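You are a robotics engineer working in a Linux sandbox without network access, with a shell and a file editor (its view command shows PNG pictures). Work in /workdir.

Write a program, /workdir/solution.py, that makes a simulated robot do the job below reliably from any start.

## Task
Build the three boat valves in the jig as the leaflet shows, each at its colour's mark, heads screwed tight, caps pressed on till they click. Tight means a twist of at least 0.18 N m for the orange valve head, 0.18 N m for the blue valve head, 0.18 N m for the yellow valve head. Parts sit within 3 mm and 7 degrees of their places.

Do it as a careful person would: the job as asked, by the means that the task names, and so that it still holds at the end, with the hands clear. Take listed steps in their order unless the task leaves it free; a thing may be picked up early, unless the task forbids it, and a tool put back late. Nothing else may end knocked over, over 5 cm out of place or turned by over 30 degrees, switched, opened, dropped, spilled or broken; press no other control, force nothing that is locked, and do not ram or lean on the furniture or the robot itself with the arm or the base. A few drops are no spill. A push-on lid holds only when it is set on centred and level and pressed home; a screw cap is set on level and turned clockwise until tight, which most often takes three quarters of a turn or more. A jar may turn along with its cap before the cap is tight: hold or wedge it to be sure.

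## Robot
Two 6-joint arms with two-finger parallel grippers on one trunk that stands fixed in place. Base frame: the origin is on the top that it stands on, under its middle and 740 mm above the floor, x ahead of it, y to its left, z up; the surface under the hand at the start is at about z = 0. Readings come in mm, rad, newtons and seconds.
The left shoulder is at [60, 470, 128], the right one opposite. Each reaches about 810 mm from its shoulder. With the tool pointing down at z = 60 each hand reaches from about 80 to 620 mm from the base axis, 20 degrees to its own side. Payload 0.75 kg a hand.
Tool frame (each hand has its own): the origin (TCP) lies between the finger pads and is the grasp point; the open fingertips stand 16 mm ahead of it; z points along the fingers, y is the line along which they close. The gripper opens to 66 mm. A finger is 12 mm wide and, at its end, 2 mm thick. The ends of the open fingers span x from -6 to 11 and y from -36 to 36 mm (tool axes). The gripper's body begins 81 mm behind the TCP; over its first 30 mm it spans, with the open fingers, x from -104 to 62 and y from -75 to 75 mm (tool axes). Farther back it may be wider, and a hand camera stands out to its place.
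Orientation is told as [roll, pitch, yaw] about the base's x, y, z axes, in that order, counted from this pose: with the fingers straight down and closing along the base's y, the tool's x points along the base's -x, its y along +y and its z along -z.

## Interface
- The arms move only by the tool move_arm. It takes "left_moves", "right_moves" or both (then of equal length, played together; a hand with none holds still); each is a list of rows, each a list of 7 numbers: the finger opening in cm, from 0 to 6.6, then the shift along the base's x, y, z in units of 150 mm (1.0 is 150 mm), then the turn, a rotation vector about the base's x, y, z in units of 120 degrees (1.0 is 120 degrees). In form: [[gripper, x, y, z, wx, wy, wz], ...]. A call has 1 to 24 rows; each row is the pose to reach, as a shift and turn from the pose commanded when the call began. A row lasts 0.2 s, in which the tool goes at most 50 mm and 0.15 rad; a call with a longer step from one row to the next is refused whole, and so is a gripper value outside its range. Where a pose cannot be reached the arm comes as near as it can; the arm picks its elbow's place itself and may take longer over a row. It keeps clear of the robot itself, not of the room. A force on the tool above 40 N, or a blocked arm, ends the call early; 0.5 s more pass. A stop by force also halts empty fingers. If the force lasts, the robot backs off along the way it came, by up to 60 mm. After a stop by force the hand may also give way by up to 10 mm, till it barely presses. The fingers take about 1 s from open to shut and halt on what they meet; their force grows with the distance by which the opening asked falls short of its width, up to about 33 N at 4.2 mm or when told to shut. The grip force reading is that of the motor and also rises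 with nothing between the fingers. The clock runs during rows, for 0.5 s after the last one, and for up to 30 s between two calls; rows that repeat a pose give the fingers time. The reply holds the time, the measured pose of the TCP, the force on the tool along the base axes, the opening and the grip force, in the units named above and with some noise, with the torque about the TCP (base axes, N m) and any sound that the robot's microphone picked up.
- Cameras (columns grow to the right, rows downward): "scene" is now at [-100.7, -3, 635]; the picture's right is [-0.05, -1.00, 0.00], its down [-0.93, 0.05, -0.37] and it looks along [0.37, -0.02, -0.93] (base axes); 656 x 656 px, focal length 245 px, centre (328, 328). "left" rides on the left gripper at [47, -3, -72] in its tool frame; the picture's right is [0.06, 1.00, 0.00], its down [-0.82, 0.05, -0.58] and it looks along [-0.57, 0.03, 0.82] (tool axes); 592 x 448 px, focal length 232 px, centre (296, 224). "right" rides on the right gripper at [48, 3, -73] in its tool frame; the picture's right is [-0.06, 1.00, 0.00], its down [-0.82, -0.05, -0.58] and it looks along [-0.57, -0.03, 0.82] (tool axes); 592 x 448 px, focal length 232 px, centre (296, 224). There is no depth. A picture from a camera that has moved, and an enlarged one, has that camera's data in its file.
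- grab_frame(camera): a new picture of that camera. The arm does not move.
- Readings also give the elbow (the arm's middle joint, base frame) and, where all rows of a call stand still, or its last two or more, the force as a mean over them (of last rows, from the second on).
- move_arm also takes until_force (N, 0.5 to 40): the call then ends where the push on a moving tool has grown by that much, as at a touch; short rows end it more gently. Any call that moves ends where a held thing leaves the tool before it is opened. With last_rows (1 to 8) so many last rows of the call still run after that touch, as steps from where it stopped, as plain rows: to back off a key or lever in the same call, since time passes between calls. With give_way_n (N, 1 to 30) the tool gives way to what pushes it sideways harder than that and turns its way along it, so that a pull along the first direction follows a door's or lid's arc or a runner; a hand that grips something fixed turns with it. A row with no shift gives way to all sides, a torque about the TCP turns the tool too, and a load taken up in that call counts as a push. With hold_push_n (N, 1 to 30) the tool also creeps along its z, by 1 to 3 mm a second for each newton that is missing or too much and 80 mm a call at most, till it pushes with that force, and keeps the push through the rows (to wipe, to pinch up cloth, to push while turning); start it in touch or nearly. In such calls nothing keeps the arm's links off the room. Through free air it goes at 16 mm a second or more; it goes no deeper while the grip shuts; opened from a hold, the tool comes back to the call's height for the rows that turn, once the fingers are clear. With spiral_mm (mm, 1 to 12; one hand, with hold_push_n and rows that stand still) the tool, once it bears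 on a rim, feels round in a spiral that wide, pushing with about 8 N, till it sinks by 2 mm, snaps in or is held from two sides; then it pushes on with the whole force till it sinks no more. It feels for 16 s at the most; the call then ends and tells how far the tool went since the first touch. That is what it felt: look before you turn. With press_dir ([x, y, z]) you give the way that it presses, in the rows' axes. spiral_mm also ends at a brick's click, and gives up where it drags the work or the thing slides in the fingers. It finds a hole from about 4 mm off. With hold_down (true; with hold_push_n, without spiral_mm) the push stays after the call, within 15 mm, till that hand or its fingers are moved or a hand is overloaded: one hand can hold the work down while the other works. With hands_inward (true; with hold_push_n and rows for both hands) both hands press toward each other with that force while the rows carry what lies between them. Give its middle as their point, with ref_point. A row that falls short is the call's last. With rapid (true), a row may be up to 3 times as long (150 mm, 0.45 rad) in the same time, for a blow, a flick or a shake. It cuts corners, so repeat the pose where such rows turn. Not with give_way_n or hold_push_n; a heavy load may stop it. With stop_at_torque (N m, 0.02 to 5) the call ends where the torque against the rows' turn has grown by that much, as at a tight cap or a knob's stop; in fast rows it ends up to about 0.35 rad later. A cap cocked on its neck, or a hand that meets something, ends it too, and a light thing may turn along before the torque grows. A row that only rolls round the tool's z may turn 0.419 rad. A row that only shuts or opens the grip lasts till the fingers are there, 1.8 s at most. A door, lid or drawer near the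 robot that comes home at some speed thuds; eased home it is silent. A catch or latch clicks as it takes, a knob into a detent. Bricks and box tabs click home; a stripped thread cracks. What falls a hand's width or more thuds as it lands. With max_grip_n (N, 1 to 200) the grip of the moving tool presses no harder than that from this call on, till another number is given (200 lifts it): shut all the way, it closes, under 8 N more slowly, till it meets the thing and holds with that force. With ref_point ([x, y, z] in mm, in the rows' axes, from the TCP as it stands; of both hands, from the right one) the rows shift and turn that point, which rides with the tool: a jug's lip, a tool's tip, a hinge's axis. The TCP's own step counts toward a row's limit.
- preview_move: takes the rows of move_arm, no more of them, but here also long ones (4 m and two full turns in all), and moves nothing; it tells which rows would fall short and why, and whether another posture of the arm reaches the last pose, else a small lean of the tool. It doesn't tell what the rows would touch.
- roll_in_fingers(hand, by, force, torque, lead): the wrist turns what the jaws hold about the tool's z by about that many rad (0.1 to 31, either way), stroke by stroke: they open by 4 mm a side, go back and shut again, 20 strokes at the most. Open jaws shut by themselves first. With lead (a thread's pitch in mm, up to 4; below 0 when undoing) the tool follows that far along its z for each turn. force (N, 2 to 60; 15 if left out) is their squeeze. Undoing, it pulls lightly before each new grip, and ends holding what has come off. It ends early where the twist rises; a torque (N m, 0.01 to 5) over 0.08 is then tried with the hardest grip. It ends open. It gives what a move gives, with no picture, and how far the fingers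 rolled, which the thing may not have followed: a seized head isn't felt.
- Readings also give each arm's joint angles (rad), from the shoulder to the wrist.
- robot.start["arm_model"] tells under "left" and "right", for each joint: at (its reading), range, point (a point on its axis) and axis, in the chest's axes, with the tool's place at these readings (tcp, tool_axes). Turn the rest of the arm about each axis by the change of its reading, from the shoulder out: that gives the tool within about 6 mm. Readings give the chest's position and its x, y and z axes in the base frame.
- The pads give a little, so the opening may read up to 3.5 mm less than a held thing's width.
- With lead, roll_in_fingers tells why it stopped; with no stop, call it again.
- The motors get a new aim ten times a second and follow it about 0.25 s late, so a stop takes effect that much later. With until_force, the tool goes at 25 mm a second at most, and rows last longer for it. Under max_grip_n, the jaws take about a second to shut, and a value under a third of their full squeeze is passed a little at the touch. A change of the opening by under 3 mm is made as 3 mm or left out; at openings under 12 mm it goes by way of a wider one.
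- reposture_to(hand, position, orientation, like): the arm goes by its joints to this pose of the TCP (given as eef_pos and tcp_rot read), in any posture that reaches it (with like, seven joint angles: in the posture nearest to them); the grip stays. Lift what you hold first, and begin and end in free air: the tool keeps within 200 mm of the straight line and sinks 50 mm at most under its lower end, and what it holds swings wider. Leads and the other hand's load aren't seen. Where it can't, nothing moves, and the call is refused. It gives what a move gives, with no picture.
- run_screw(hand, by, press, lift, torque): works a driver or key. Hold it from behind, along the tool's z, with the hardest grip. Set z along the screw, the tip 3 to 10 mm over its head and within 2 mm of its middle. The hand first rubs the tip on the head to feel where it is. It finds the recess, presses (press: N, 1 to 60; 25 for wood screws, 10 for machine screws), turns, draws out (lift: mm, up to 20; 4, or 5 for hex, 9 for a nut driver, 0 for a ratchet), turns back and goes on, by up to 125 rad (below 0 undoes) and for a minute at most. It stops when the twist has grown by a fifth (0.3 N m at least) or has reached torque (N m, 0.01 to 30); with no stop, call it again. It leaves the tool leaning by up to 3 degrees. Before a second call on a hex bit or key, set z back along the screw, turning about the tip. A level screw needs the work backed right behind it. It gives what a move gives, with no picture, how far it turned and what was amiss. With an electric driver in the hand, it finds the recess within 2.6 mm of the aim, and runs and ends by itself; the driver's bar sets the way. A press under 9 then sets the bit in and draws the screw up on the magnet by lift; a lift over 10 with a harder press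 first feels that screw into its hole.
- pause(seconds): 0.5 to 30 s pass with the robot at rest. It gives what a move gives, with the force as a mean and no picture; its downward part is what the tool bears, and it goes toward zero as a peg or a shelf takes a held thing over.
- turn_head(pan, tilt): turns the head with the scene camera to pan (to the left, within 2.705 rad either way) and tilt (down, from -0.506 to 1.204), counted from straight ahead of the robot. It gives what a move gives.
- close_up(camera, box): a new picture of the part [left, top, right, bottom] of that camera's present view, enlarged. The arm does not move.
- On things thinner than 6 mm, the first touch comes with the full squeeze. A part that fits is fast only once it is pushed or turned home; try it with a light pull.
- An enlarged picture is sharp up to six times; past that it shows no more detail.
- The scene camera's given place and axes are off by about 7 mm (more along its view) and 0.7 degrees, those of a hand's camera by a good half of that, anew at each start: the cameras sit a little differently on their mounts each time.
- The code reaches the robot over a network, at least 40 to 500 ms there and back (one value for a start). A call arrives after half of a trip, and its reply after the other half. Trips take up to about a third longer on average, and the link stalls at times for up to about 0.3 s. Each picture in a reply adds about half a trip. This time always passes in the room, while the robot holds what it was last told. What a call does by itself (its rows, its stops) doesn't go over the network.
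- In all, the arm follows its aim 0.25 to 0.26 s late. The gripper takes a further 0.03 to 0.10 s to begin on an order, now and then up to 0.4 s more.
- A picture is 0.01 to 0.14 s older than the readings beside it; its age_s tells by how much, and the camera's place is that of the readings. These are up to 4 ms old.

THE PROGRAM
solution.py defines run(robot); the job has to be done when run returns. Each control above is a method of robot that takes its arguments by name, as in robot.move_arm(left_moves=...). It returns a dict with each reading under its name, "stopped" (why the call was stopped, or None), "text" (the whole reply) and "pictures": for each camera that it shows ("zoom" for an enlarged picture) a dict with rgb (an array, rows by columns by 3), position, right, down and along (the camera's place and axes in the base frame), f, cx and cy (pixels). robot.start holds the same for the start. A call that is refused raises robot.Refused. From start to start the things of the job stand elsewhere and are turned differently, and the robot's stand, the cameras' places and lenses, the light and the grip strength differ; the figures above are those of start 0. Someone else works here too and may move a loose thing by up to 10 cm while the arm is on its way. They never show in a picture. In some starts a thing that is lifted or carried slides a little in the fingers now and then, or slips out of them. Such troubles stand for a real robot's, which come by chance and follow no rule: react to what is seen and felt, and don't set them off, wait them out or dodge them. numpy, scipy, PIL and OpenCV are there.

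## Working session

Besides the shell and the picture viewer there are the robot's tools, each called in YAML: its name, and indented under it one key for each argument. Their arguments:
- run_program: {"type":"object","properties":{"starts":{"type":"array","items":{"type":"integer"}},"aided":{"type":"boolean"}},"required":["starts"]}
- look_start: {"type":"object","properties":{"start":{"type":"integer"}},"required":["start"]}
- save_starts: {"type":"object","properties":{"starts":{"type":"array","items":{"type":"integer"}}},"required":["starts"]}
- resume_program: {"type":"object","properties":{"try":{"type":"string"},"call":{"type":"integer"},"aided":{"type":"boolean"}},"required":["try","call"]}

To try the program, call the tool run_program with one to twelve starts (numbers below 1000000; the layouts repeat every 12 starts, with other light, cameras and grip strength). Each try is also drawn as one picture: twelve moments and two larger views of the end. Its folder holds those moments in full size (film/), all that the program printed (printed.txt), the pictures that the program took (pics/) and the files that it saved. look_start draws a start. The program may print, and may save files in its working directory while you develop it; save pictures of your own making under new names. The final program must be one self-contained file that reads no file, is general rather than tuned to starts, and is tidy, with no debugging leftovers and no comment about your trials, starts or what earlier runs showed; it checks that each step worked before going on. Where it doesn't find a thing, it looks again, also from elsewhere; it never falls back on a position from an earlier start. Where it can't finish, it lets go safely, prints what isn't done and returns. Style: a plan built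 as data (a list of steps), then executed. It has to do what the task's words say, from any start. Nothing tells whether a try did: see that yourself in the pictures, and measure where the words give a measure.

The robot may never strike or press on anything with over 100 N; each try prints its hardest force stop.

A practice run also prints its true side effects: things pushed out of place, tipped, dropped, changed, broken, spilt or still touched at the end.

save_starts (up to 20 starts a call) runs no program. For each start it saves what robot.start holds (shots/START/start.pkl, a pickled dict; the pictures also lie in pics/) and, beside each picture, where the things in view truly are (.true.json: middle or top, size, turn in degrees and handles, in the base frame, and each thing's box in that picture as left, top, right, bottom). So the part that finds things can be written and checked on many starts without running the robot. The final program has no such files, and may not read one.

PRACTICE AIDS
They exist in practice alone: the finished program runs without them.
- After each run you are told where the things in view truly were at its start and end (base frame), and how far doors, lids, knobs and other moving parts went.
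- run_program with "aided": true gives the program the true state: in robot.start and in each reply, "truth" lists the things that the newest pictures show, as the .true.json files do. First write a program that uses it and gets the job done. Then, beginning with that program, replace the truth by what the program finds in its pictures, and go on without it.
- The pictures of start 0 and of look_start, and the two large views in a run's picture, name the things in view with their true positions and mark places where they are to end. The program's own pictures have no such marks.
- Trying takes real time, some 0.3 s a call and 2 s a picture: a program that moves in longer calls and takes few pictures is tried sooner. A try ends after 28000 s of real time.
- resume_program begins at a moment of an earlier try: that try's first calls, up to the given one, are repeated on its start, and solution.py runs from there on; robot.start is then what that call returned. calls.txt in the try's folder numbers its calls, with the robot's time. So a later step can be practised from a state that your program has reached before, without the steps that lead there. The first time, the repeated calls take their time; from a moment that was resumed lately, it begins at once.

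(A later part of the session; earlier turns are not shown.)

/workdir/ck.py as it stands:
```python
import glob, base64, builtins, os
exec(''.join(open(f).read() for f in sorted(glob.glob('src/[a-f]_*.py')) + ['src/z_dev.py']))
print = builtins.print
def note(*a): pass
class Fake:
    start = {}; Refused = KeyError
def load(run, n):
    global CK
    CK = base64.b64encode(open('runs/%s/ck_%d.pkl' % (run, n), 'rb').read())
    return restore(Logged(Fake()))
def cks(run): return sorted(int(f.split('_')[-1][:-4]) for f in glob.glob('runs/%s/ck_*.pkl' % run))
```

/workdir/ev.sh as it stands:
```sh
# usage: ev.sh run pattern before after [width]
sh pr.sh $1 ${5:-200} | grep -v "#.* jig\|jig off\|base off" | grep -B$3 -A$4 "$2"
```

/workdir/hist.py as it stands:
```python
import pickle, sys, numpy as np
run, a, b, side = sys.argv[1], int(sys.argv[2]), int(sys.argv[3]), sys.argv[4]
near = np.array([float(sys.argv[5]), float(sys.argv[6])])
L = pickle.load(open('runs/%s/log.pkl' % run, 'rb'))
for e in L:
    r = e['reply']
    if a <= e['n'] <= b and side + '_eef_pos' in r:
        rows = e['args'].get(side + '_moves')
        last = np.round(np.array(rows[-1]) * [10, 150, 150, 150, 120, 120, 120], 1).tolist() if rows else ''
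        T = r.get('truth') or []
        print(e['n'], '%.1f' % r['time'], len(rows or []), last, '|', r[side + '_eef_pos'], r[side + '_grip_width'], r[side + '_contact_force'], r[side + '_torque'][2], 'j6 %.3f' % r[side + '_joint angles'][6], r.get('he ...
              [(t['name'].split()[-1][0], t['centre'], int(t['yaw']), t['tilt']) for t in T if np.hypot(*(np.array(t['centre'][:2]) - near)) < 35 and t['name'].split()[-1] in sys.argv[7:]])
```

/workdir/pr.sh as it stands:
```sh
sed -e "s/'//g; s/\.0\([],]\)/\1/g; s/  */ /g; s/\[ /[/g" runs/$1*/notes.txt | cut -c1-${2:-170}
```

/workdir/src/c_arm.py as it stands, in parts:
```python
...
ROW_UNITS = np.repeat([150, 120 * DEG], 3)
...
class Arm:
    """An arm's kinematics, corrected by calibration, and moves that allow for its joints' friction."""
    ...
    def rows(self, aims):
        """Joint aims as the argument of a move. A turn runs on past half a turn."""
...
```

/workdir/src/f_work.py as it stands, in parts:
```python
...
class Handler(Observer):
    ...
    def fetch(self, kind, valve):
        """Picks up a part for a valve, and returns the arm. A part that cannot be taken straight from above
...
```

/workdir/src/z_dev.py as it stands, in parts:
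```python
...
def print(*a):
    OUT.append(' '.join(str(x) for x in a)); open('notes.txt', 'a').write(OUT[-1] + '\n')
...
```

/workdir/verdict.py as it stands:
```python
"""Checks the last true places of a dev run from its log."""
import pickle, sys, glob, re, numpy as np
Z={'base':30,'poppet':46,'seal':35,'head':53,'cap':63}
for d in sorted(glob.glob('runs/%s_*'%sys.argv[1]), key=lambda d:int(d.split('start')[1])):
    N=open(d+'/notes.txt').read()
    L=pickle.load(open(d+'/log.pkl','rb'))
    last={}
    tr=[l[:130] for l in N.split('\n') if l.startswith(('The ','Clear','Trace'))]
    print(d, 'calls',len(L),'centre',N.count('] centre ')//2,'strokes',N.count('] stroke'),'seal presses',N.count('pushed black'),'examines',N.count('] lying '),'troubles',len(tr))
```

run_program:
  starts: [100,101,102,103,104,105,106,107,108,109,110,111]
  aided: true

```text
start 100: the program ran to its end; ended at 2014 s after 1271 calls; force stops 0; side effects: none; picture: runs/037_start100/film.png
truly, at the start (base frame, mm): orange valve base middle [442.0, 187.0, 17.0], turned -1.0 degrees; white poppet middle [110.0, 292.0, 13.0], turned 70.0 degrees; black seal middle [174.0, 85.0, 4.0], turned 11.0 degrees; blue valve base middle [358.0, -36.0, 17.0], turned 179.0 degrees; white poppet middle [278.0, 323.0, 13.0], turned 178.0 degrees; black seal middle [447.0, 286.0, 4.0], turned -169.0 degrees; yellow valve base middle [200.0, 486.0, 17.0], turned -115.0 degrees; white poppet middle [440.0, 83.0, 13.0], turned 108.0 degrees; black seal middle [559.0, 421.0, 4.0], turned -139.0 degrees; orange valve head middle [380.0, -122.0, 14.0], turned -73.0 degrees; orange dust cap middle [322.0, -267.0, 8.0], turned 89.0 degrees; blue valve head middle [90.0,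 -72.0, 14.0], turned 66.0 degrees; blue dust cap middle [482.0, -223.0, 8.0], turned 145.0 degrees; yellow valve head middle [187.0, -21.0, 14.0], turned -11.0 degrees; yellow dust cap middle [200.0, -188.0, 8.0], turned -134.0 degrees; leaflet middle [605.0, 52.0, 133.0], turned -88.0 degrees
truly, at the end (base frame, mm): orange valve base middle [270.0, 145.0, 30.0], turned 89.0 degrees; black seal middle [270.0, 146.0, 35.0], turned 28.0 degrees; blue valve base middle [270.0, 50.0, 30.0], turned 89.0 degrees; black seal middle [270.0, 51.0, 35.0], turned -153.0 degrees; yellow valve base middle [269.0, -45.0, 30.0], turned 90.0 degrees; white poppet middle [270.0, -44.0, 46.0], turned 93.0 degrees; black seal middle [269.0, -46.0, 35.0], turned 149.0 degrees; orange valve head middle [270.0, 145.0, 53.0], turned -141.0 degrees; orange dust cap middle [270.0, 145.0, 63.0], turned 148.0 degrees; blue valve head middle [270.0, 50.0, 53.0], turned 57.0 degrees; blue dust cap middle [270.0, 50.0, 63.0], turned -78.0 degrees; yellow valve head middle [269.0, -45.0, 53.0], turned 43.0 degrees; yellow dust cap middle [269.0, -45.0, 63.0], turned -134.0 degrees
 undone [] calls 1271 real 1924

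start 101: the program ran to its end; ended at 1609 s after 1203 calls; force stops 0; side effects: none; picture: runs/037_start101/film.png
truly, at the start (base frame, mm): orange valve base middle [351.0, 259.0, 17.0], turned -23.0 degrees; white poppet middle [454.0, 484.0, 13.0], turned -180.0 degrees; black seal middle [233.0, 236.0, 4.0], turned 144.0 degrees; blue valve base middle [370.0, -78.0, 17.0], turned 69.0 degrees; white poppet middle [187.0, 90.0, 13.0], turned 92.0 degrees; black seal middle [406.0, 120.0, 4.0], turned 22.0 degrees; yellow valve base middle [122.0, 6.0, 17.0], turned 98.0 degrees; white poppet middle [210.0, 168.0, 13.0], turned 119.0 degrees; black seal middle [494.0, 340.0, 4.0], turned 39.0 degrees; orange valve head middle [412.0, -170.0, 14.0], turned 41.0 degrees; orange dust cap middle [369.0, -313.0, 8.0], turned -34.0 degrees; blue valve head middle [34.0, -94.0, 14.0], turned -65.0 degrees; blue dust cap middle [487.0, -258.0, 8.0], turned -134.0 degrees; yellow valve head middle [284.0, -197.0, 14.0], turned -83.0 degrees; yellow dust cap middle [220.0, -275.0, 8.0], turned -89.0 degrees; leaflet middle [602.0, 1.0, 133.0], turned -91.0 degrees
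truly, at the end (base frame, mm): orange valve base middle [271.0, 95.0, 30.0], turned -91.0 degrees; white poppet middle [271.0, 1.0, 46.0], turned 117.0 degrees; black seal middle [270.0, 95.0, 35.0], turned 142.0 degrees; blue valve base middle [270.0, 0.0, 30.0], turned 89.0 degrees; black seal middle [271.0, -94.0, 35.0], turned 7.0 degrees; yellow valve base middle [271.0, -95.0, 30.0], turned 90.0 degrees; black seal middle [270.0, 1.0, 35.0], turned -21.0 degrees; orange valve head middle [271.0, 95.0, 53.0], turned 18.0 degrees; orange dust cap middle [271.0, 95.0, 63.0], turned 25.0 degrees; blue valve head middle [270.0, 0.0, 53.0], turned -101.0 degrees; blue dust cap middle [270.0, 0.0, 63.0], turned 29.0 degrees; yellow valve head middle [271.0, -95.0, 53.0], turned -89.0 degrees; yellow dust cap middle [271.0, -95.0, 63.0], turned -76.0 degrees
The yellow valve's seal, attempt 1: the black seal is not where it was undone [] calls 1203 real 1591

start 102: the program ran to its end; ended at 1719 s after 1274 calls; force stops 0; side effects: none; picture: runs/037_start102/film.png
truly, at the start (base frame, mm): orange valve base middle [162.0, -8.0, 17.0], turned 168.0 degrees; white poppet middle [93.0, 50.0, 13.0], turned -37.0 degrees; black seal middle [218.0, 313.0, 4.0], turned 16.0 degrees; blue valve base middle [363.0, 84.0, 17.0], turned -155.0 degrees; white poppet middle [444.0, 42.0, 13.0], turned -129.0 degrees; black seal middle [290.0, 469.0, 4.0], turned -115.0 degrees; yellow valve base middle [157.0, 227.0, 17.0], turned 176.0 degrees; white poppet middle [489.0, 325.0, 13.0], turned -138.0 degrees; black seal middle [429.0, 366.0, 4.0], turned -92.0 degrees; orange valve head middle [397.0, -51.0, 14.0], turned 42.0 degrees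; orange dust cap middle [279.0, -303.0, 8.0], turned -80.0 degrees; blue valve head middle [77.0, -120.0, 14.0], turned -69.0 degrees; blue dust cap middle [463.0, -301.0, 8.0], turned 121.0 degrees; yellow valve head middle [216.0, -262.0, 14.0], turned -88.0 degrees; yellow dust cap middle [365.0, -341.0, 8.0], turned 101.0 degrees; leaflet middle [621.0, 26.0, 133.0], turned -93.0 degrees
truly, at the end (base frame, mm): orange valve base middle [271.0, 95.0, 30.0], turned -91.0 degrees; black seal middle [270.0, 95.0, 35.0], turned -3.0 degrees; blue valve base middle [269.0, -1.0, 30.0], turned -90.0 degrees; black seal middle [269.0, -1.0, 35.0], turned 170.0 degrees; yellow valve base middle [271.0, -94.0, 30.0], turned -90.0 degrees; white poppet middle [269.0, 0.0, 46.0], turned 169.0 degrees; black seal middle [271.0, -94.0, 35.0], turned -171.0 degrees; orange valve head middle [271.0, 95.0, 53.0], turned 37.0 degrees; orange dust cap middle [271.0, 95.0, 63.0], turned -34.0 degrees; blue valve head middle [269.0, -1.0, 53.0], turned -75.0 degrees; blue dust cap middle [269.0, -1.0, 63.0], turned 162.0 degrees; yellow valve head middle [271.0, -94.0, 53.0], turned -93.0 degrees; yellow dust cap middle [271.0, -94.0, 63.0], turned 134.0 degrees
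The yellow valve's base, attempt 1: the yellow base does not go into place undone [] calls 1274 real 1658

start 103: the program ran to its end; ended at 1979 s after 1213 calls; force stops 0; side effects: none; picture: runs/037_start103/film.png
truly, at the start (base frame, mm): orange valve base middle [465.0, 202.0, 17.0], turned 104.0 degrees; white poppet middle [394.0, 267.0, 13.0], turned 176.0 degrees; black seal middle [590.0, 259.0, 4.0], turned -115.0 degrees; blue valve base middle [151.0, -105.0, 17.0], turned 109.0 degrees; white poppet middle [428.0, -89.0, 13.0], turned -126.0 degrees; black seal middle [169.0, 337.0, 4.0], turned -160.0 degrees; yellow valve base middle [197.0, 187.0, 17.0], turned -59.0 degrees; white poppet middle [295.0, 113.0, 13.0], turned 125.0 degrees; black seal middle [374.0, 89.0, 4.0], turned -24.0 degrees; orange valve head middle [404.0, -208.0, 14.0], turned -113.0 degrees; orange dust cap middle [245.0, -441.0, 8.0], turned 107.0 degrees; blue valve head middle [157.0, -220.0, 14.0], turned 117.0 degrees; blue dust cap middle [261.0, -560.0, 8.0], turned 130.0 degrees; yellow valve head middle [350.0, -335.0, 14.0], turned -7.0 degrees; yellow dust cap middle [129.0, -307.0, 8.0], turned 101.0 degrees; leaflet middle [609.0, -76.0, 133.0], turned -90.0 degrees
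truly, at the end (base frame, mm): orange valve base middle [270.0, -5.0, 30.0], turned 90.0 degrees; white poppet middle [270.0, -195.0, 46.0], turned 95.0 degrees; black seal middle [269.0, -196.0, 35.0], turned -86.0 degrees; blue valve base middle [270.0, -99.0, 30.0], turned 90.0 degrees; white poppet middle [271.0, -5.0, 46.0], turned -99.0 degrees; black seal middle [270.0, -99.0, 35.0], turned 155.0 degrees; yellow valve base middle [269.0, -195.0, 30.0], turned -91.0 degrees; white poppet middle [271.0, -100.0, 46.0], turned 111.0 degrees; black seal middle [270.0, -4.0, 35.0], turned -43.0 degrees; orange valve head middle [270.0, -5.0, 53.0], turned -91.0 degrees; orange dust cap middle [270.0, -5.0, 63.0], turned 152.0 degrees; blue valve head middle [270.0, -99.0, 53.0], turned 110.0 degrees; blue dust cap middle [270.0, -99.0, 63.0], turned -139.0 degrees; yellow valve head middle [269.0, -195.0, 53.0], turned 1.0 degrees; yellow dust cap middle [269.0, -195.0, 63.0], turned 86.0 degrees
The yellow valve's base, attempt 1: the right hand was stopped: stopped in row 4 (right hand): the held thing left the tool; the commanded pose is now undone [] calls 1213 real 1910

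start 104: the program ran to its end; ended at 1598 s after 1199 calls; force stops 0; side effects: none; picture: runs/037_start104/film.png
truly, at the start (base frame, mm): orange valve base middle [381.0, 403.0, 17.0], turned 173.0 degrees; white poppet middle [296.0, 124.0, 13.0], turned -118.0 degrees; black seal middle [-43.0, 215.0, 4.0], turned -61.0 degrees; blue valve base middle [146.0, 114.0, 17.0], turned 141.0 degrees; white poppet middle [140.0, 243.0, 13.0], turned 97.0 degrees; black seal middle [225.0, 415.0, 4.0], turned 92.0 degrees; yellow valve base middle [307.0, -88.0, 17.0], turned 176.0 degrees; white poppet middle [201.0, 343.0, 13.0], turned -19.0 degrees; black seal middle [413.0, 213.0, 4.0], turned 21.0 degrees; orange valve head middle [323.0, -263.0, 14.0], turned -159.0 degrees; orange dust cap middle [193.0, -502.0, 8.0], turned -56.0 degrees; blue valve head middle [58.0, -265.0, 14.0], turned -152.0 degrees; blue dust cap middle [228.0, -321.0, 8.0], turned -101.0 degrees; yellow valve head middle [142.0, -308.0, 14.0], turned -103.0 degrees; yellow dust cap middle [190.0, -384.0, 8.0], turned -4.0 degrees; leaflet middle [508.0, -144.0, 133.0], turned -82.0 degrees
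truly, at the end (base frame, mm): orange valve base middle [170.0, -5.0, 30.0], turned 89.0 degrees; white poppet middle [169.0, -5.0, 46.0], turned -146.0 degrees; blue valve base middle [170.0, -99.0, 30.0], turned 90.0 degrees; white poppet middle [170.0, -100.0, 46.0], turned 113.0 degrees; black seal middle [170.0, -195.0, 35.0], turned 47.0 degrees; yellow valve base middle [169.0, -195.0, 30.0], turned -91.0 degrees; white poppet middle [170.0, -195.0, 46.0], turned -20.0 degrees; black seal middle [169.0, -100.0, 35.0], turned -27.0 degrees; orange valve head middle [170.0, -5.0, 53.0], turned -133.0 degrees; orange dust cap middle [170.0, -5.0, 63.0], turned 35.0 degrees; blue valve head middle [170.0, -99.0, 53.0], turned -174.0 degrees; blue dust cap middle [170.0, -99.0, 63.0], turned -71.0 degrees; yellow valve head middle [169.0, -195.0, 53.0], turned -96.0 degrees; yellow dust cap middle [169.0, -195.0, 63.0], turned 40.0 degrees; leaflet middle [508.0, -144.0, 133.0], turned -82.0 degrees
The blue valve's seal, attempt 1: the left hand's move was refused: row 1 steps farther than a row can; nothing moved undone [] calls 1198 real 1617

start 105: the program ran to its end; ended at 1638 s after 1209 calls; force stops 0; side effects: none; picture: runs/037_start105/film.png
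truly, at the start (base frame, mm): orange valve base middle [273.0, 141.0, 17.0], turned -171.0 degrees; white poppet middle [365.0, 204.0, 13.0], turned -171.0 degrees; black seal middle [457.0, 443.0, 4.0], turned 38.0 degrees; blue valve base middle [365.0, -66.0, 17.0], turned 117.0 degrees; white poppet middle [375.0, 258.0, 13.0], turned -154.0 degrees; black seal middle [149.0, 7.0, 4.0], turned 58.0 degrees; yellow valve base middle [175.0, 172.0, 17.0], turned 174.0 degrees; white poppet middle [299.0, 252.0, 13.0], turned 130.0 degrees; black seal middle [411.0, 355.0, 4.0], turned -121.0 degrees; orange valve head middle [392.0, -300.0, 14.0], turned -8.0 degrees; orange dust cap middle [247.0, -364.0, 8.0], turned 71.0 degrees; blue valve head middle [183.0, -174.0, 14.0], turned 69.0 degrees; blue dust cap middle [320.0, -390.0, 8.0], turned 111.0 degrees; yellow valve head middle [388.0, -155.0, 14.0], turned 118.0 degrees; yellow dust cap middle [63.0, -209.0, 8.0], turned 72.0 degrees; leaflet middle [586.0, -137.0, 133.0], turned -98.0 degrees
truly, at the end (base frame, mm): orange valve base middle [271.0, 44.0, 30.0], turned -90.0 degrees; white poppet middle [270.0, -52.0, 46.0], turned -178.0 degrees; black seal middle [270.0, -145.0, 35.0], turned -54.0 degrees; blue valve base middle [270.0, -51.0, 30.0], turned 90.0 degrees; white poppet middle [270.0, -145.0, 46.0], turned 139.0 degrees; black seal middle [270.0, -51.0, 35.0], turned 44.0 degrees; yellow valve base middle [270.0, -145.0, 30.0], turned 88.0 degrees; orange valve head middle [271.0, 44.0, 53.0], turned 1.0 degrees; orange dust cap middle [271.0, 44.0, 63.0], turned 132.0 degrees; blue valve head middle [270.0, -51.0, 53.0], turned 124.0 degrees; blue dust cap middle [270.0,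 -51.0, 63.0], turned 155.0 degrees; yellow valve head middle [270.0, -145.0, 53.0], turned 111.0 degrees; yellow dust cap middle [270.0, -145.0, 63.0], turned 42.0 degrees; leaflet middle [586.0, -137.0, 133.0], turned -98.0 degrees
The orange valve's cap, attempt 1: the orange cap has slid in the fingers undone [] calls 1209 real 1647

start 106: the program ran to its end; ended at 1892 s after 1236 calls; force stops 0; side effects: none; picture: runs/037_start106/film.png
truly, at the start (base frame, mm): orange valve base middle [566.0, 274.0, 17.0], turned -59.0 degrees; white poppet middle [260.0, 398.0, 13.0], turned 147.0 degrees; black seal middle [157.0, 343.0, 4.0], turned 152.0 degrees; blue valve base middle [360.0, 9.0, 17.0], turned 117.0 degrees; white poppet middle [146.0, 6.0, 13.0], turned 65.0 degrees; black seal middle [72.0, 234.0, 4.0], turned 23.0 degrees; yellow valve base middle [282.0, 150.0, 17.0], turned 65.0 degrees; white poppet middle [199.0, 128.0, 13.0], turned 31.0 degrees; black seal middle [405.0, 480.0, 4.0], turned -105.0 degrees; orange valve head middle [390.0, -140.0, 14.0], turned -179.0 degrees; orange dust cap middle [313.0, -414.0, 8.0], turned -6.0 degrees; blue valve head middle [46.0, -229.0, 14.0], turned 133.0 degrees; blue dust cap middle [377.0, -320.0, 8.0], turned 37.0 degrees; yellow valve head middle [281.0, -245.0, 14.0], turned 105.0 degrees; yellow dust cap middle [214.0, -415.0, 8.0], turned -96.0 degrees; leaflet middle [602.0, -31.0, 133.0], turned -81.0 degrees
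truly, at the end (base frame, mm): orange valve base middle [269.0, 45.0, 30.0], turned -91.0 degrees; black seal middle [269.0, 46.0, 35.0], turned 169.0 degrees; blue valve base middle [269.0, -51.0, 30.0], turned 90.0 degrees; white poppet middle [269.0, -51.0, 46.0], turned -10.0 degrees; black seal middle [269.0, -51.0, 35.0], turned -29.0 degrees; yellow valve base middle [269.0, -145.0, 30.0], turned 89.0 degrees; black seal middle [269.0, -146.0, 35.0], turned 152.0 degrees; orange valve head middle [269.0, 45.0, 53.0], turned -140.0 degrees; orange dust cap middle [269.0, 45.0, 63.0], turned 74.0 degrees; blue valve head middle [269.0, -51.0, 53.0], turned 97.0 degrees; blue dust cap middle [269.0, -51.0, 63.0], turned 77.0 degrees; yellow valve head middle [269.0, -145.0, 53.0], turned 99.0 degrees; yellow dust cap middle [269.0, -145.0, 63.0], turned -50.0 degrees
The yellow valve's base, attempt 1: the right hand was stopped: stopped in row 4 (right hand): the held thing left the tool; the commanded pose is now
The orange valve's seal, attempt 1: the black seal is not where it was undone [] calls 1236 real 1818

start 107: the program ran to its end; ended at 1593 s after 1228 calls; force stops 0; side effects: none; picture: runs/037_start107/film.png
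truly, at the start (base frame, mm): orange valve base middle [127.0, 47.0, 17.0], turned -125.0 degrees; white poppet middle [421.0, 204.0, 13.0], turned -28.0 degrees; black seal middle [442.0, 363.0, 4.0], turned 101.0 degrees; blue valve base middle [358.0, 120.0, 17.0], turned 101.0 degrees; white poppet middle [302.0, 227.0, 13.0], turned -67.0 degrees; black seal middle [587.0, 336.0, 4.0], turned 11.0 degrees; yellow valve base middle [155.0, 155.0, 17.0], turned 85.0 degrees; white poppet middle [443.0, 436.0, 13.0], turned 69.0 degrees; black seal middle [182.0, 378.0, 4.0], turned -120.0 degrees; orange valve head middle [367.0, -102.0, 14.0], turned -158.0 degrees; orange dust cap middle [289.0, -195.0, 8.0], turned 70.0 degrees; blue valve head middle [106.0, -271.0, 14.0], turned -114.0 degrees; blue dust cap middle [427.0, -237.0, 8.0], turned -61.0 degrees; yellow valve head middle [208.0, -178.0, 14.0], turned -114.0 degrees; yellow dust cap middle [226.0, -338.0, 8.0], turned 134.0 degrees; leaflet middle [629.0, 53.0, 133.0], turned -91.0 degrees
truly, at the end (base frame, mm): orange valve base middle [271.0, 95.0, 30.0], turned -92.0 degrees; white poppet middle [270.0, 0.0, 46.0], turned -58.0 degrees; black seal middle [270.0, 0.0, 35.0], turned 40.0 degrees; blue valve base middle [271.0, 0.0, 30.0], turned 90.0 degrees; black seal middle [271.0, -95.0, 35.0], turned 85.0 degrees; yellow valve base middle [270.0, -94.0, 30.0], turned 90.0 degrees; black seal middle [271.0, 95.0, 35.0], turned -139.0 degrees; orange valve head middle [271.0, 95.0, 53.0], turned -170.0 degrees; orange dust cap middle [271.0, 95.0, 63.0], turned 101.0 degrees; blue valve head middle [271.0, 0.0, 53.0], turned -135.0 degrees; blue dust cap middle [271.0, 0.0, 63.0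], turned -31.0 degrees; yellow valve head middle [270.0, -94.0, 53.0], turned -116.0 degrees; yellow dust cap middle [270.0, -94.0, 63.0], turned 164.0 degrees
 undone [] calls 1228 real 1556

start 108: the program ran to its end; ended at 1585 s after 1221 calls; force stops 0; side effects: none; picture: runs/037_start108/film.png
truly, at the start (base frame, mm): orange valve base middle [385.0, 188.0, 17.0], turned -25.0 degrees; white poppet middle [172.0, 328.0, 13.0], turned 159.0 degrees; black seal middle [459.0, 332.0, 4.0], turned -30.0 degrees; blue valve base middle [271.0, 82.0, 17.0], turned -100.0 degrees; white poppet middle [537.0, 220.0, 13.0], turned -67.0 degrees; black seal middle [183.0, -89.0, 4.0], turned 14.0 degrees; yellow valve base middle [321.0, 298.0, 17.0], turned -136.0 degrees; white poppet middle [357.0, -106.0, 13.0], turned 150.0 degrees; black seal middle [446.0, 32.0, 4.0], turned 75.0 degrees; orange valve head middle [374.0, -223.0, 14.0], turned 15.0 degrees; orange dust cap middle [185.0, -406.0, 8.0], turned -57.0 degrees; blue valve head middle [95.0, -220.0, 14.0], turned -54.0 degrees; blue dust cap middle [365.0, -407.0, 8.0], turned 79.0 degrees; yellow valve head middle [416.0, -337.0, 14.0], turned 126.0 degrees; yellow dust cap middle [286.0, -435.0, 8.0], turned -5.0 degrees; leaflet middle [626.0, -37.0, 133.0], turned -87.0 degrees
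truly, at the end (base frame, mm): orange valve base middle [271.0, -5.0, 30.0], turned -91.0 degrees; black seal middle [271.0, -195.0, 35.0], turned -58.0 degrees; blue valve base middle [270.0, -100.0, 30.0], turned -90.0 degrees; black seal middle [271.0, -6.0, 35.0], turned 70.0 degrees; yellow valve base middle [270.0, -195.0, 30.0], turned 90.0 degrees; black seal middle [270.0, -101.0, 35.0], turned 107.0 degrees; orange valve head middle [271.0, -5.0, 53.0], turned 37.0 degrees; orange dust cap middle [271.0, -5.0, 63.0], turned -26.0 degrees; blue valve head middle [270.0, -100.0, 53.0], turned -75.0 degrees; blue dust cap middle [270.0, -100.0, 63.0], turned 123.0 degrees; yellow valve head middle [270.0, -195.0, 53.0], turned 145.0 degrees; yellow dust cap middle [270.0, -195.0, 63.0], turned 38.0 degrees
The yellow valve's seal, attempt 1: the left hand was stopped: stopped in row 20 (left hand): the held thing left the tool; the commanded pose is now  undone [] calls 1221 real 1572

start 109: the program ran to its end; ended at 1741 s after 1212 calls; force stops 0; side effects: none; picture: runs/037_start109/film.png
truly, at the start (base frame, mm): orange valve base middle [181.0, 94.0, 17.0], turned 12.0 degrees; white poppet middle [413.0, 131.0, 13.0], turned -43.0 degrees; black seal middle [359.0, 285.0, 4.0], turned 55.0 degrees; blue valve base middle [532.0, 446.0, 17.0], turned 129.0 degrees; white poppet middle [431.0, 204.0, 13.0], turned -2.0 degrees; black seal middle [375.0, 47.0, 4.0], turned -4.0 degrees; yellow valve base middle [227.0, 264.0, 17.0], turned 141.0 degrees; white poppet middle [343.0, 401.0, 13.0], turned -50.0 degrees; black seal middle [265.0, 361.0, 4.0], turned -143.0 degrees; orange valve head middle [381.0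, -145.0, 14.0], turned -168.0 degrees; orange dust cap middle [251.0, -276.0, 8.0], turned 128.0 degrees; blue valve head middle [112.0, -260.0, 14.0], turned 113.0 degrees; blue dust cap middle [320.0, -331.0, 8.0], turned 118.0 degrees; yellow valve head middle [169.0, -182.0, 14.0], turned -100.0 degrees; yellow dust cap middle [159.0, -347.0, 8.0], turned -61.0 degrees; leaflet middle [630.0, -6.0, 133.0], turned -91.0 degrees
truly, at the end (base frame, mm): orange valve base middle [270.0, 95.0, 30.0], turned -91.0 degrees; black seal middle [269.0, -1.0, 35.0], turned 26.0 degrees; blue valve base middle [270.0, -1.0, 30.0], turned 90.0 degrees; white poppet middle [269.0, -2.0, 46.0], turned -25.0 degrees; black seal middle [270.0, -96.0, 35.0], turned 39.0 degrees; yellow valve base middle [270.0, -96.0, 30.0], turned 90.0 degrees; black seal middle [270.0, 95.0, 35.0], turned 172.0 degrees; orange valve head middle [270.0, 95.0, 53.0], turned 172.0 degrees; orange dust cap middle [270.0, 95.0, 63.0], turned 173.0 degrees; blue valve head middle [270.0, -1.0, 53.0], turned 92.0 degrees; blue dust cap middle [270.0, -1.0, 63.0], turned 164.0 degrees; yellow valve head middle [270.0, -96.0, 53.0], turned -119.0 degrees; yellow dust cap middle [270.0, -96.0, 63.0], turned -59.0 degrees
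 undone [] calls 1212 real 1681

start 110: the program ran to its end; ended at 1758 s after 1290 calls; force stops 0; side effects: none; picture: runs/037_start110/film.png
truly, at the start (base frame, mm): orange valve base middle [382.0, 276.0, 17.0], turned -100.0 degrees; white poppet middle [399.0, 415.0, 13.0], turned 161.0 degrees; black seal middle [91.0, -32.0, 4.0], turned 149.0 degrees; blue valve base middle [383.0, -41.0, 17.0], turned -83.0 degrees; white poppet middle [234.0, 326.0, 13.0], turned -1.0 degrees; black seal middle [204.0, 264.0, 4.0], turned -75.0 degrees; yellow valve base middle [358.0, 77.0, 17.0], turned 100.0 degrees; white poppet middle [141.0, 133.0, 13.0], turned -99.0 degrees; black seal middle [203.0, 485.0, 4.0], turned 132.0 degrees; orange valve head middle [412.0, -151.0, 14.0], turned -31.0 degrees; orange dust cap middle [360.0, -398.0, 8.0], turned 108.0 degrees; blue valve head middle [191.0, -181.0, 14.0], turned 107.0 degrees; blue dust cap middle [587.0, -304.0, 8.0], turned 35.0 degrees; yellow valve head middle [420.0, -252.0, 14.0], turned -90.0 degrees; yellow dust cap middle [164.0, -334.0, 8.0], turned -152.0 degrees; leaflet middle [602.0, -10.0, 133.0], turned -84.0 degrees
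truly, at the end (base frame, mm): orange valve base middle [271.0, 95.0, 30.0], turned -90.0 degrees; white poppet middle [271.0, 0.0, 46.0], turned 142.0 degrees; blue valve base middle [270.0, 0.0, 30.0], turned -90.0 degrees; white poppet middle [235.0, 67.0, 27.0], turned -166.0 degrees; black seal middle [271.0, 0.0, 35.0], turned -91.0 degrees; yellow valve base middle [270.0, -95.0, 30.0], turned 89.0 degrees; orange valve head middle [271.0, 95.0, 53.0], turned -35.0 degrees; orange dust cap middle [271.0, 95.0, 63.0], turned -162.0 degrees; blue valve head middle [270.0, 0.0, 53.0], turned 103.0 degrees; blue dust cap middle [270.0, 0.0, 63.0], turned -162.0 degrees; yellow valve head middle [270.0, -95.0, 53.0], turned -68.0 degrees; yellow dust cap middle [270.0, -95.0, 63.0], turned -153.0 degrees
The yellow valve's base, attempt 1: the right hand was stopped: stopped in row 6 (right hand): the held thing left the tool; the commanded pose is now
The yellow valve's base, attempt 2: the yellow base is not where it was set
The yellow valve's seal, attempt 1: the black seal has slid in the fingers
The orange valve's cap, attempt 1: the orange cap does not go into place undone [] calls 1290 real 1747

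start 111: the program ran to its end; ended at 1816 s after 1308 calls; force stops 0; side effects: none; picture: runs/037_start111/film.png
truly, at the start (base frame, mm): orange valve base middle [135.0, -49.0, 17.0], turned -92.0 degrees; white poppet middle [420.0, 127.0, 13.0], turned 115.0 degrees; black seal middle [405.0, 200.0, 4.0], turned 0.0 degrees; blue valve base middle [229.0, 358.0, 17.0], turned 135.0 degrees; white poppet middle [333.0, 109.0, 13.0], turned 58.0 degrees; black seal middle [236.0, 209.0, 4.0], turned -28.0 degrees; yellow valve base middle [437.0, -1.0, 17.0], turned 25.0 degrees; white poppet middle [452.0, 341.0, 13.0], turned 42.0 degrees; black seal middle [386.0, 313.0, 4.0], turned -152.0 degrees; orange valve head middle [426.0, -218.0, 14.0], turned 78.0 degrees; orange dust cap middle [441.0, -449.0, 8.0], turned 41.0 degrees; blue valve head middle [194.0, -294.0, 14.0], turned -176.0 degrees; blue dust cap middle [287.0, -297.0, 8.0], turned -94.0 degrees; yellow valve head middle [165.0, -199.0, 14.0], turned 71.0 degrees; yellow dust cap middle [227.0, -412.0, 8.0], turned 29.0 degrees; leaflet middle [619.0, -101.0, 133.0], turned -89.0 degrees
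truly, at the end (base frame, mm): orange valve base middle [270.0, 45.0, 30.0], turned -91.0 degrees; black seal middle [271.0, -50.0, 35.0], turned -63.0 degrees; blue valve base middle [271.0, -50.0, 30.0], turned 90.0 degrees; white poppet middle [271.0, -49.0, 46.0], turned -99.0 degrees; black seal middle [270.0, 46.0, 35.0], turned -49.0 degrees; yellow valve base middle [271.0, -144.0, 30.0], turned 90.0 degrees; black seal middle [270.0, -145.0, 35.0], turned 129.0 degrees; orange valve head middle [270.0, 45.0, 53.0], turned 87.0 degrees; orange dust cap middle [270.0, 45.0, 63.0], turned 132.0 degrees; blue valve head middle [271.0, -50.0, 53.0], turned 178.0 degrees; blue dust cap middle [271.0, -50.0, 63.0], turned -78.0 degrees; yellow valve head middle [271.0, -144.0, 53.0], turned 68.0 degrees; yellow dust cap middle [271.0, -144.0, 63.0], turned 75.0 degrees
 undone [] calls 1308 real 1762
```

```bash
cd /workdir && python3 verdict.py 037; cat > /tmp/h3.py <<'EOF'
import pickle,sys,numpy as np
L=pickle.load(open(f'runs/{sys.argv[1]}/log.pkl','rb')); last=None
for e in L:
    r=e['reply']
    T=sorted([tuple(int(x) for x in t['centre'])+(t['tilt'],) for t in r.get('truth') or [] if t['name'].endswith(sys.argv[2]) and 200<t['centre'][0]<330 and 40<t['centre'][1]<150])
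    if T and (last is None or len(T)!=len(last) or np.abs(np.array(T)-last).max()>4): print(e['n'],T); last=np.array(T)
EOF
python3 /tmp/h3.py 037_start110 poppet | tail -22; grep -n "=====" runs/037_start110/notes.txt | tr '\n' ' '
```

```text
runs/037_start100 calls 1271 centre 0 strokes 9 seal presses 3 examines 0 troubles 0
runs/037_start101 calls 1203 centre 0 strokes 10 seal presses 3 examines 0 troubles 1
runs/037_start102 calls 1274 centre 0 strokes 11 seal presses 3 examines 0 troubles 1
runs/037_start103 calls 1213 centre 0 strokes 11 seal presses 3 examines 0 troubles 1
runs/037_start104 calls 1198 centre 0 strokes 10 seal presses 3 examines 0 troubles 1
runs/037_start105 calls 1209 centre 0 strokes 9 seal presses 3 examines 0 troubles 1
runs/037_start106 calls 1236 centre 0 strokes 10 seal presses 3 examines 0 troubles 2
runs/037_start107 calls 1228 centre 0 strokes 10 seal presses 3 examines 0 troubles 0
runs/037_start108 calls 1221 centre 0 strokes 10 seal presses 3 examines 0 troubles 1
runs/037_start109 calls 1212 centre 0 strokes 9 seal presses 3 examines 0 troubles 0
runs/037_start110 calls 1290 centre 1 strokes 9 seal presses 3 examines 1 troubles 4
runs/037_start111 calls 1308 centre 0 strokes 11 seal presses 3 examines 0 troubles 0
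288 [(270, 94, 77, 1)]
291 [(271, 96, 70, 0)]
299 [(271, 96, 65, 0)]
302 [(270, 93, 73, 0)]
308 [(271, 96, 67, 0)]
312 [(270, 96, 62, 0)]
315 [(270, 96, 55, 1)]
317 [(270, 95, 50, 1)]
460 [(261, 87, 51, 43)]
461 [(236, 68, 27, 115)]
462 [(237, 68, 26, 120)]
41:[43] ===== base orange 67:[76] ===== base blue 94:[109] ===== base yellow 205:[271] ===== poppet orange 237:[323] ===== poppet blue 267:[367] ===== poppet yellow 315:[443] ===== seal orange 355:[517] ===== seal blue 394:[604] ===== seal yellow 456:[713] ===== head orange 536:[845] ===== head blue 598:[952] ===== head yellow 659:[1041] ===== cap orange 740:[1174] ===== cap blue 774:[1230] ===== cap yellow 
```

```bash
cd /workdir && sh ev.sh 037_start104 "was refused" 7 0 200
```

```text
[468] #85 orange base sup 0.93 n 46 [168.21 -4.35 13.4 ] yaw 90.0 tilt 0.4 TRUE [171, -5, 30] yaw 90.0 tilt 0 err [-2.7 0.57 0.4 ]
[468] #86 top black seal sup 0.81 n 74 [168.67 -4.33 29.68] yaw 90.0 tilt 3.9 TRUE [171, -4, 35] yaw -149.0 tilt 0 err [-2.37 -0.06 -1.33]
[468] top [0.1 -0.37 16.29] [(base, [171, -5, 30], 90, 0), (poppet, [171, -4, 46], -132, 0), (seal, [171, -4, 35], -149, 0)]
[468] ===== seal blue
[469] preview 
[469] fetch black seal left False slant 0
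[469] travel left 23 3
The blue valves seal, attempt 1: the left hands move was refused: row 1 steps farther than a row can; nothing moved
```

```bash
cd /workdir && sh pr.sh 037_start110 220 | sed -n '237,262p;315,350p' | grep -v "preview\|survey\|patches\|#.* jig\|jig off\|flipped"; python3 hist.py 037_start110 456 464 left 270 95 poppet seal | cut -c1-260
```

```text
[323] ===== poppet blue
[324] fetch white poppet left True slant 0
[324] travel left 25 1
[326] #67 0.93 white poppet sup 0.89 n 38 [398.88 416.74 -0.69] yaw -0.0 tilt 0.6 TRUE [399, 415, 13] yaw 161.0 tilt 0 err [-0.25 1.8 -0.69]
[328] #68 0.95 white poppet sup 0.86 n 50 [399.01 416.95 -1.22] yaw -0.0 tilt 1.1 TRUE [399, 415, 13] yaw 161.0 tilt 0 err [-0.23 1.99 -1.22]
[333] press 1.9/0/-0/0.6 0.7/0/-1/0.0 0.5/0/0/0.1 -0.2/0/0/0.3
[335] gripped 10.9 14.5
[336] #69 held white poppet sup 0.75 n 36 [398.55 416.98 -0.56] yaw -0.1 tilt 0.2 TRUE [399, 415, 13] yaw 161.0 tilt 0 err [-0.5 1.98 -0.56]
[336] held change [0.27 -0.15 0.36 -0.02 -0.17 0. ] 10.9
[336] tips [-0.2 0.22 18.04]
[338] travel left 22 3
[342] #70 held white poppet sup 0.83 n 36 [272.88 0.73 61.57] yaw -59.2 tilt 0.2 TRUE [274, 0, 75] yaw 102.0 tilt 1 err [-1.13 0.69 -0.43]
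[342] held change [0.16 -0.08 0.04 -0. -0.05 0. ] 10.9
[342] #72 blue base sup 0.75 n 150 [269.48 0.74 13.06] yaw 90.3 tilt 0.1 TRUE [271, 0, 30] yaw -90.0 tilt 0 err [-1.54 0.76 0.06]
[342] base off [0.57 0.32 -0.01 -0. -0.01 -0.05]
[353] press 5.3/0/-3/1.2 8.3/0/-3/0.6 8.5/0/-3/0.8 7.6/0/-3/0.3 5.1/0/-3/0.7 4.5/0/-1/0.8 4.4/0/-1/1.7 2.5/0/-2/1.1 1.1/0/-0/0.3 -1.2/0/-1/1.1
[362] press 14.5/0/-0/0.8 14.0/0/-0/0.7 12.8/0/-0/0.4 10.0/0/0/0.8 7.2/0/1/0.5 5.5/0/-2/0.2 3.2/0/-2/0.2 0.8/0/2/0.1 0.7/2/7/0.1
[363] set white poppet 0.6940673593493614
[443] ===== seal orange
[443] travel right 34 1
[445] fetch black seal left True slant 0
[445] travel left 16 1
[447] #88 0.65 black seal sup 1.00 n 87 [201.25 487.63 0.84] yaw 0.0 tilt 1.8 TRUE [203, 485, 4] yaw 132.0 tilt 0 err [-1.72 2.75 0.84]
[449] #89 0.83 black seal sup 0.89 n 105 [201.44 487.59 0.76] yaw 0.0 tilt 1.6 TRUE [203, 485, 4] yaw 132.0 tilt 0 err [-1.57 2.7 0.76]
[453] press 3.7/0/-1/0.5 1.9/0/1/0.6 -0.6/0/-0/0.9
[455] gripped 5.3 16.2
[456] #90 held black seal sup 0.83 n 86 [201.55 486.85 0.5 ] yaw 0.0 tilt 0.2 TRUE [203, 484, 4] yaw 133.0 tilt 0 err [-1.46 2.87 0.5 ]
[456] held change [0.58 -0.77 -0.52 0.24 0.23 -0. ] 5.3
[456] tips [17.57 -10.06 2.32]
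[458] travel left 16 1
[462] #91 held black seal sup 0.90 n 86 [258.67 87.16 62. ] yaw -120.9 tilt 0.6 TRUE [260, 87, 66] yaw 12.0 tilt 0 err [-1.3 0.18 -0. ]
[462] held change [-0.07 -0.02 -0.04 0.16 0.21 -0. ] 5.3
[462] #93 orange base sup 0.77 n 96 [269.13 95.15 13.01] yaw 89.8 tilt 0.0 TRUE [270, 95, 30] yaw -91.0 tilt 0 err [-0.87 0.14 0.01]
[462] base off [0.4 -0.71 -0.01 0. 0. -0.63]
[471] press 5.1/0/-0/1.4 5.1/0/-0/0.2 4.6/0/-2/1.1 4.0/0/0/1.6 3.0/0/0/1.4 2.1/0/1/0.3 0.9/0/0/0.4 0.0/0/0/0.7
[476] press 4.2/0/1/0.7 3.0/0/-0/0.7 2.1/0/1/1.0 1.1/0/1/0.5 0.0/0/-0/0.5
[476] set black seal 0.04512213478820115
[482] #95 orange base sup 0.80 n 46 [268.99 95.81 13.36] yaw 89.9 tilt 0.1 TRUE [270, 95, 30] yaw -91.0 tilt 0 err [-1.05 0.81 0.36]
[482] base off [0.41 -0.06 -0. 0. 0. -0.56]
[482] #96 top black seal sup 0.96 n 93 [269.29 95.77 45.02] yaw 90.1 tilt 4.0 TRUE [271, 95, 48] yaw 12.0 tilt 2 err [-1.43 0.83 1.01]
[482] top [-0.03 -0.37 31.67] [(base, [270, 95, 30], -91, 0), (seal, [271, 95, 48], 12, 2)]
[482] seal [0.93 0.07] 39.64450505250123 65.34912143760829
[488] press 5.8/0/0/0.4 4.4/0/-0/0.4 2.8/0/0/0.3 0.9/0/0/0.6 -0.7/0/-2/1.0
[493] press 3.2/0/-1/1.5 1.3/0/-0/1.2 -0.2/0/0/0.9
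[510] press 16.4/0/-0/0.2 15.0/0/-0/1.1 13.6/0/-1/1.4 12.7/1/2/1.0 12.6/3/2/1.0 12.1/4/5/0.9 11.7/5/6/1.0 11.4/7/8/1.1 10.3/7/11/1.1 9.8/9/10/1.3 5.6/5/6/1.0 4.0/5/10/1.1 3.0/6/9/1.3 2.0/6/8/1.2 1.4/8/8/1.0 0.9/9/8/1.0 0
[511] pushed black seal 0.24683424667258436 False
457 611.5 4 [0.0, 5.5, -1.4, 51.9, -0.4, -1.1, -0.7] | [224.5, 472.7, 67.9] 5.3 [-0.4, -0.3, -3.1] 0.03 j6 1.021  [('p', [271.0, 95.0, 46.0], -15, 0)]
459 616.3 20 [0.0, 44.7, -377.3, 6.9, 0.0, -0.9, -114.3] | [272.8, 102.3, 74.0] 5.3 [-3.0, 4.2, 0.2] 0.01 j6 0.115  [('p', [271.0, 94.0, 46.0], -14, 0), ('s', [290.0, 119.0, 58.0], 19, 2)]
460 617.3 2 [0.0, -15.5, -21.4, -4.2, -0.1, -0.0, -5.7] | [269.0, 86.0, 71.5] 5.3 [-0.7, 7.4, 3.5] 0.0 j6 0.070  [('p', [261.0, 87.0, 51.0], -24, 43), ('s', [287.0, 102.0, 55.0], 15, 2)]
461 618.5 3 [0.0, -18.3, -4.0, 20.7, -2.3, -2.1, -0.7] | [240.2, 72.8, 82.2] 5.3 [3.1, -5.6, 0.2] -0.01 j6 0.106  [('s', [260.0, 87.0, 66.0], 12, 0)]
463 620.5 5 [0.0, 12.6, 9.1, -5.3, 0.2, -0.6, 0.0] | [252.1, 81.2, 78.4] 5.3 [3.1, -4.1, 0.1] 0.01 j6 0.082  [('s', [271.0, 96.0, 62.0], 12, 0)]
464 621.7 3 [0.0, -2.1, -0.8, -8.5, 0.8, -0.0, -0.5] | [252.2, 81.1, 76.2] 5.3 [1.3, -2.3, 1.4] 0.06 j6 0.079  [('s', [272.0, 96.0, 60.0], 12, 0)]
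```

```bash
cd /workdir && cat > t_ref.py <<'EOF'
from ck import *
B=load('037_start104',468); arm=B.arms[0]
B.make_way_for=lambda a:None; Arm.allows=lambda s,t:True
def send(self,aims,**o):
    R=np.array(self.rows(aims)[self.side+'_moves'])[:,1:]*ROW_UNITS
    print(self.side,len(aims)); print(R[:3]); print('aim',self.aim,'\njoints',self.joints,'\npreload',self.preload*1000,'\nplay',self.play*1000); print(np.array(aims[:2])); raise SystemExit
Arm.send=send
B.fetch('seal','blue')
EOF
python3 t_ref.py
```

```text
left 19
[[  1.53  -6.62  56.56  -0.04  -0.01   0.  ]
 [  1.25  -5.21  93.43  -0.04  -0.01   0.  ]
 [  0.06   0.11 130.21  -0.04  -0.01   0.  ]]
aim [ 1.35  0.52  1.31 -0.01  1.31  0.39] 
joints [1.35 0.5  1.33 0.   1.3  0.38] 
preload [-1.87 16.7   6.09 -1.12 -0.77 -1.29] 
play [ 1.87 16.7   6.09  1.12  0.77  1.29]
[[ 1.35  0.47  1.2  -0.01  1.42  0.39]
 [ 1.35  0.46  1.1  -0.01  1.54  0.39]]
```

```bash
cd /workdir && cat sh.py; python3 - <<'EOF'
import re
from PIL import Image
ims=[]
for run in ('037_start110','037_start104'):
    N=open(f'runs/{run}/notes.txt').read()
    ks=re.findall(r'#(\d+) held \w+ head sup \S+ n \d+ \[\s*\S+\s+\S+\s+(\S+)',N)
    ks=[int(k) for k,z in ks if float(z.strip(']'))>40][:3]
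    ims+=[Image.open(f'runs/{run}/t{k:03d}.jpg').crop((146,60,446,330)).resize((450,405)) for k in ks]
W=Image.new('RGB',(450*3,405*2))
for i,im in enumerate(ims): W.paste(im,((i%3)*450,(i//3)*405))
W.save('pics/m.png')
EOF
```

```text
"""Offline access to the hand shots of a run."""
import pickle, glob, sys, numpy as np, cv2
src = ''.join(open(f).read() for f in sorted(glob.glob('/workdir/src/[a-f]_*.py')))
exec(src, globals())
np.set_printoptions(precision=2, suppress=True, linewidth=200)
VERBOSE = []
def note(*a):
    if VERBOSE: print(*a)
def trace(tag, shot, fit, pieces=None):
    if VERBOSE: print('   ', tag, 'sup %.2f n %d' % (fit.support, fit.count), fit.pose[:3, 3], 'tilt %.1f' % (tilt_of(fit.pose) / DEG))
def stack(near): return ''
def mkpart(d):
    o = Part.__new__(Part); o.__dict__.update(d); return o
def shots(run):
    return pickle.load(open(glob.glob('/workdir/runs/%s*' % run)[0] + '/shots.pkl', 'rb'))
def build(d):
    pic = dict(d['pic'], rgb=cv2.imdecode(d['png'], 1))
    shot = Shot(pic, lambda: d['camera'], d['balance'])
    for loop in finger_outlines(d['width']): shot.block(shot.project(loop, d['tool']))
    shot.tell_rubber_from(d['jig']); B = Builder.__new__(Builder)
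    class C: jig = d['jig']
    B.calibration = C; B.room = Room.__new__(Room); B.room.calibration = C; B.room.pocket_of = d['pocket_of']
    B.room.loose = [mkpart(p) for p in d['loose']]; B.room.built = {c: [mkpart(p) for p in v] for c, v in d['built'].items()}
    B.room.posts = [(60, 470, 125, 25), (60, -470, 125, 25), (0, 0, 50, 30)]; B.room.leaflet = None; B.room.rail = 700
    return shot, B
def true_near(d, place, kind, r=30):
    c = [t for t in d['truth'] if t['name'].endswith(kind) and np.hypot(*(np.array(t['centre'][:2]) - place[:2])) < r]
    return c[0] if c else None
def draw(shot, things, box=None, zoom=2):
    im = np.clip(255 * (shot.rgb / 255) ** 0.7 * (0.7 + 0.3 * shot.clear[..., None]), 0, 255).astype(np.uint8)
    im = cv2.resize(im, None, fx=zoom, fy=zoom, interpolation=cv2.INTER_CUBIC)
    for pieces, pose, colour in things:
        for p in shot.project(shot.edges(pieces, pose).points, pose) * zoom:
            if abs(p).max() < 5000: cv2.circle(im, (int(p[0] * 16 - 8), int(p[1] * 16 - 8)), 18, colour, -1, cv2.LINE_AA, 4)
    if box is not None:
        c, h = box; c = np.clip(np.array(c), h, shot.size - h); im = im[int(c[1] - h) * zoom:int(c[1] - h) * zoom + 2 * h * zoom, int(c[0] - h) * zoom:int(c[0] - h) * zoom + 2 * h * zoom]
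    return np.ascontiguousarray(im)
def sheet(ims, cols, name='/workdir/pics/m.png'):
    ims = list(ims)
    while len(ims) % cols: ims.append(ims[0] * 0)
    cv2.imwrite(name, np.vstack([np.hstack(ims[i:i + cols]) for i in range(0, len(ims), cols)])[..., ::-1])
```

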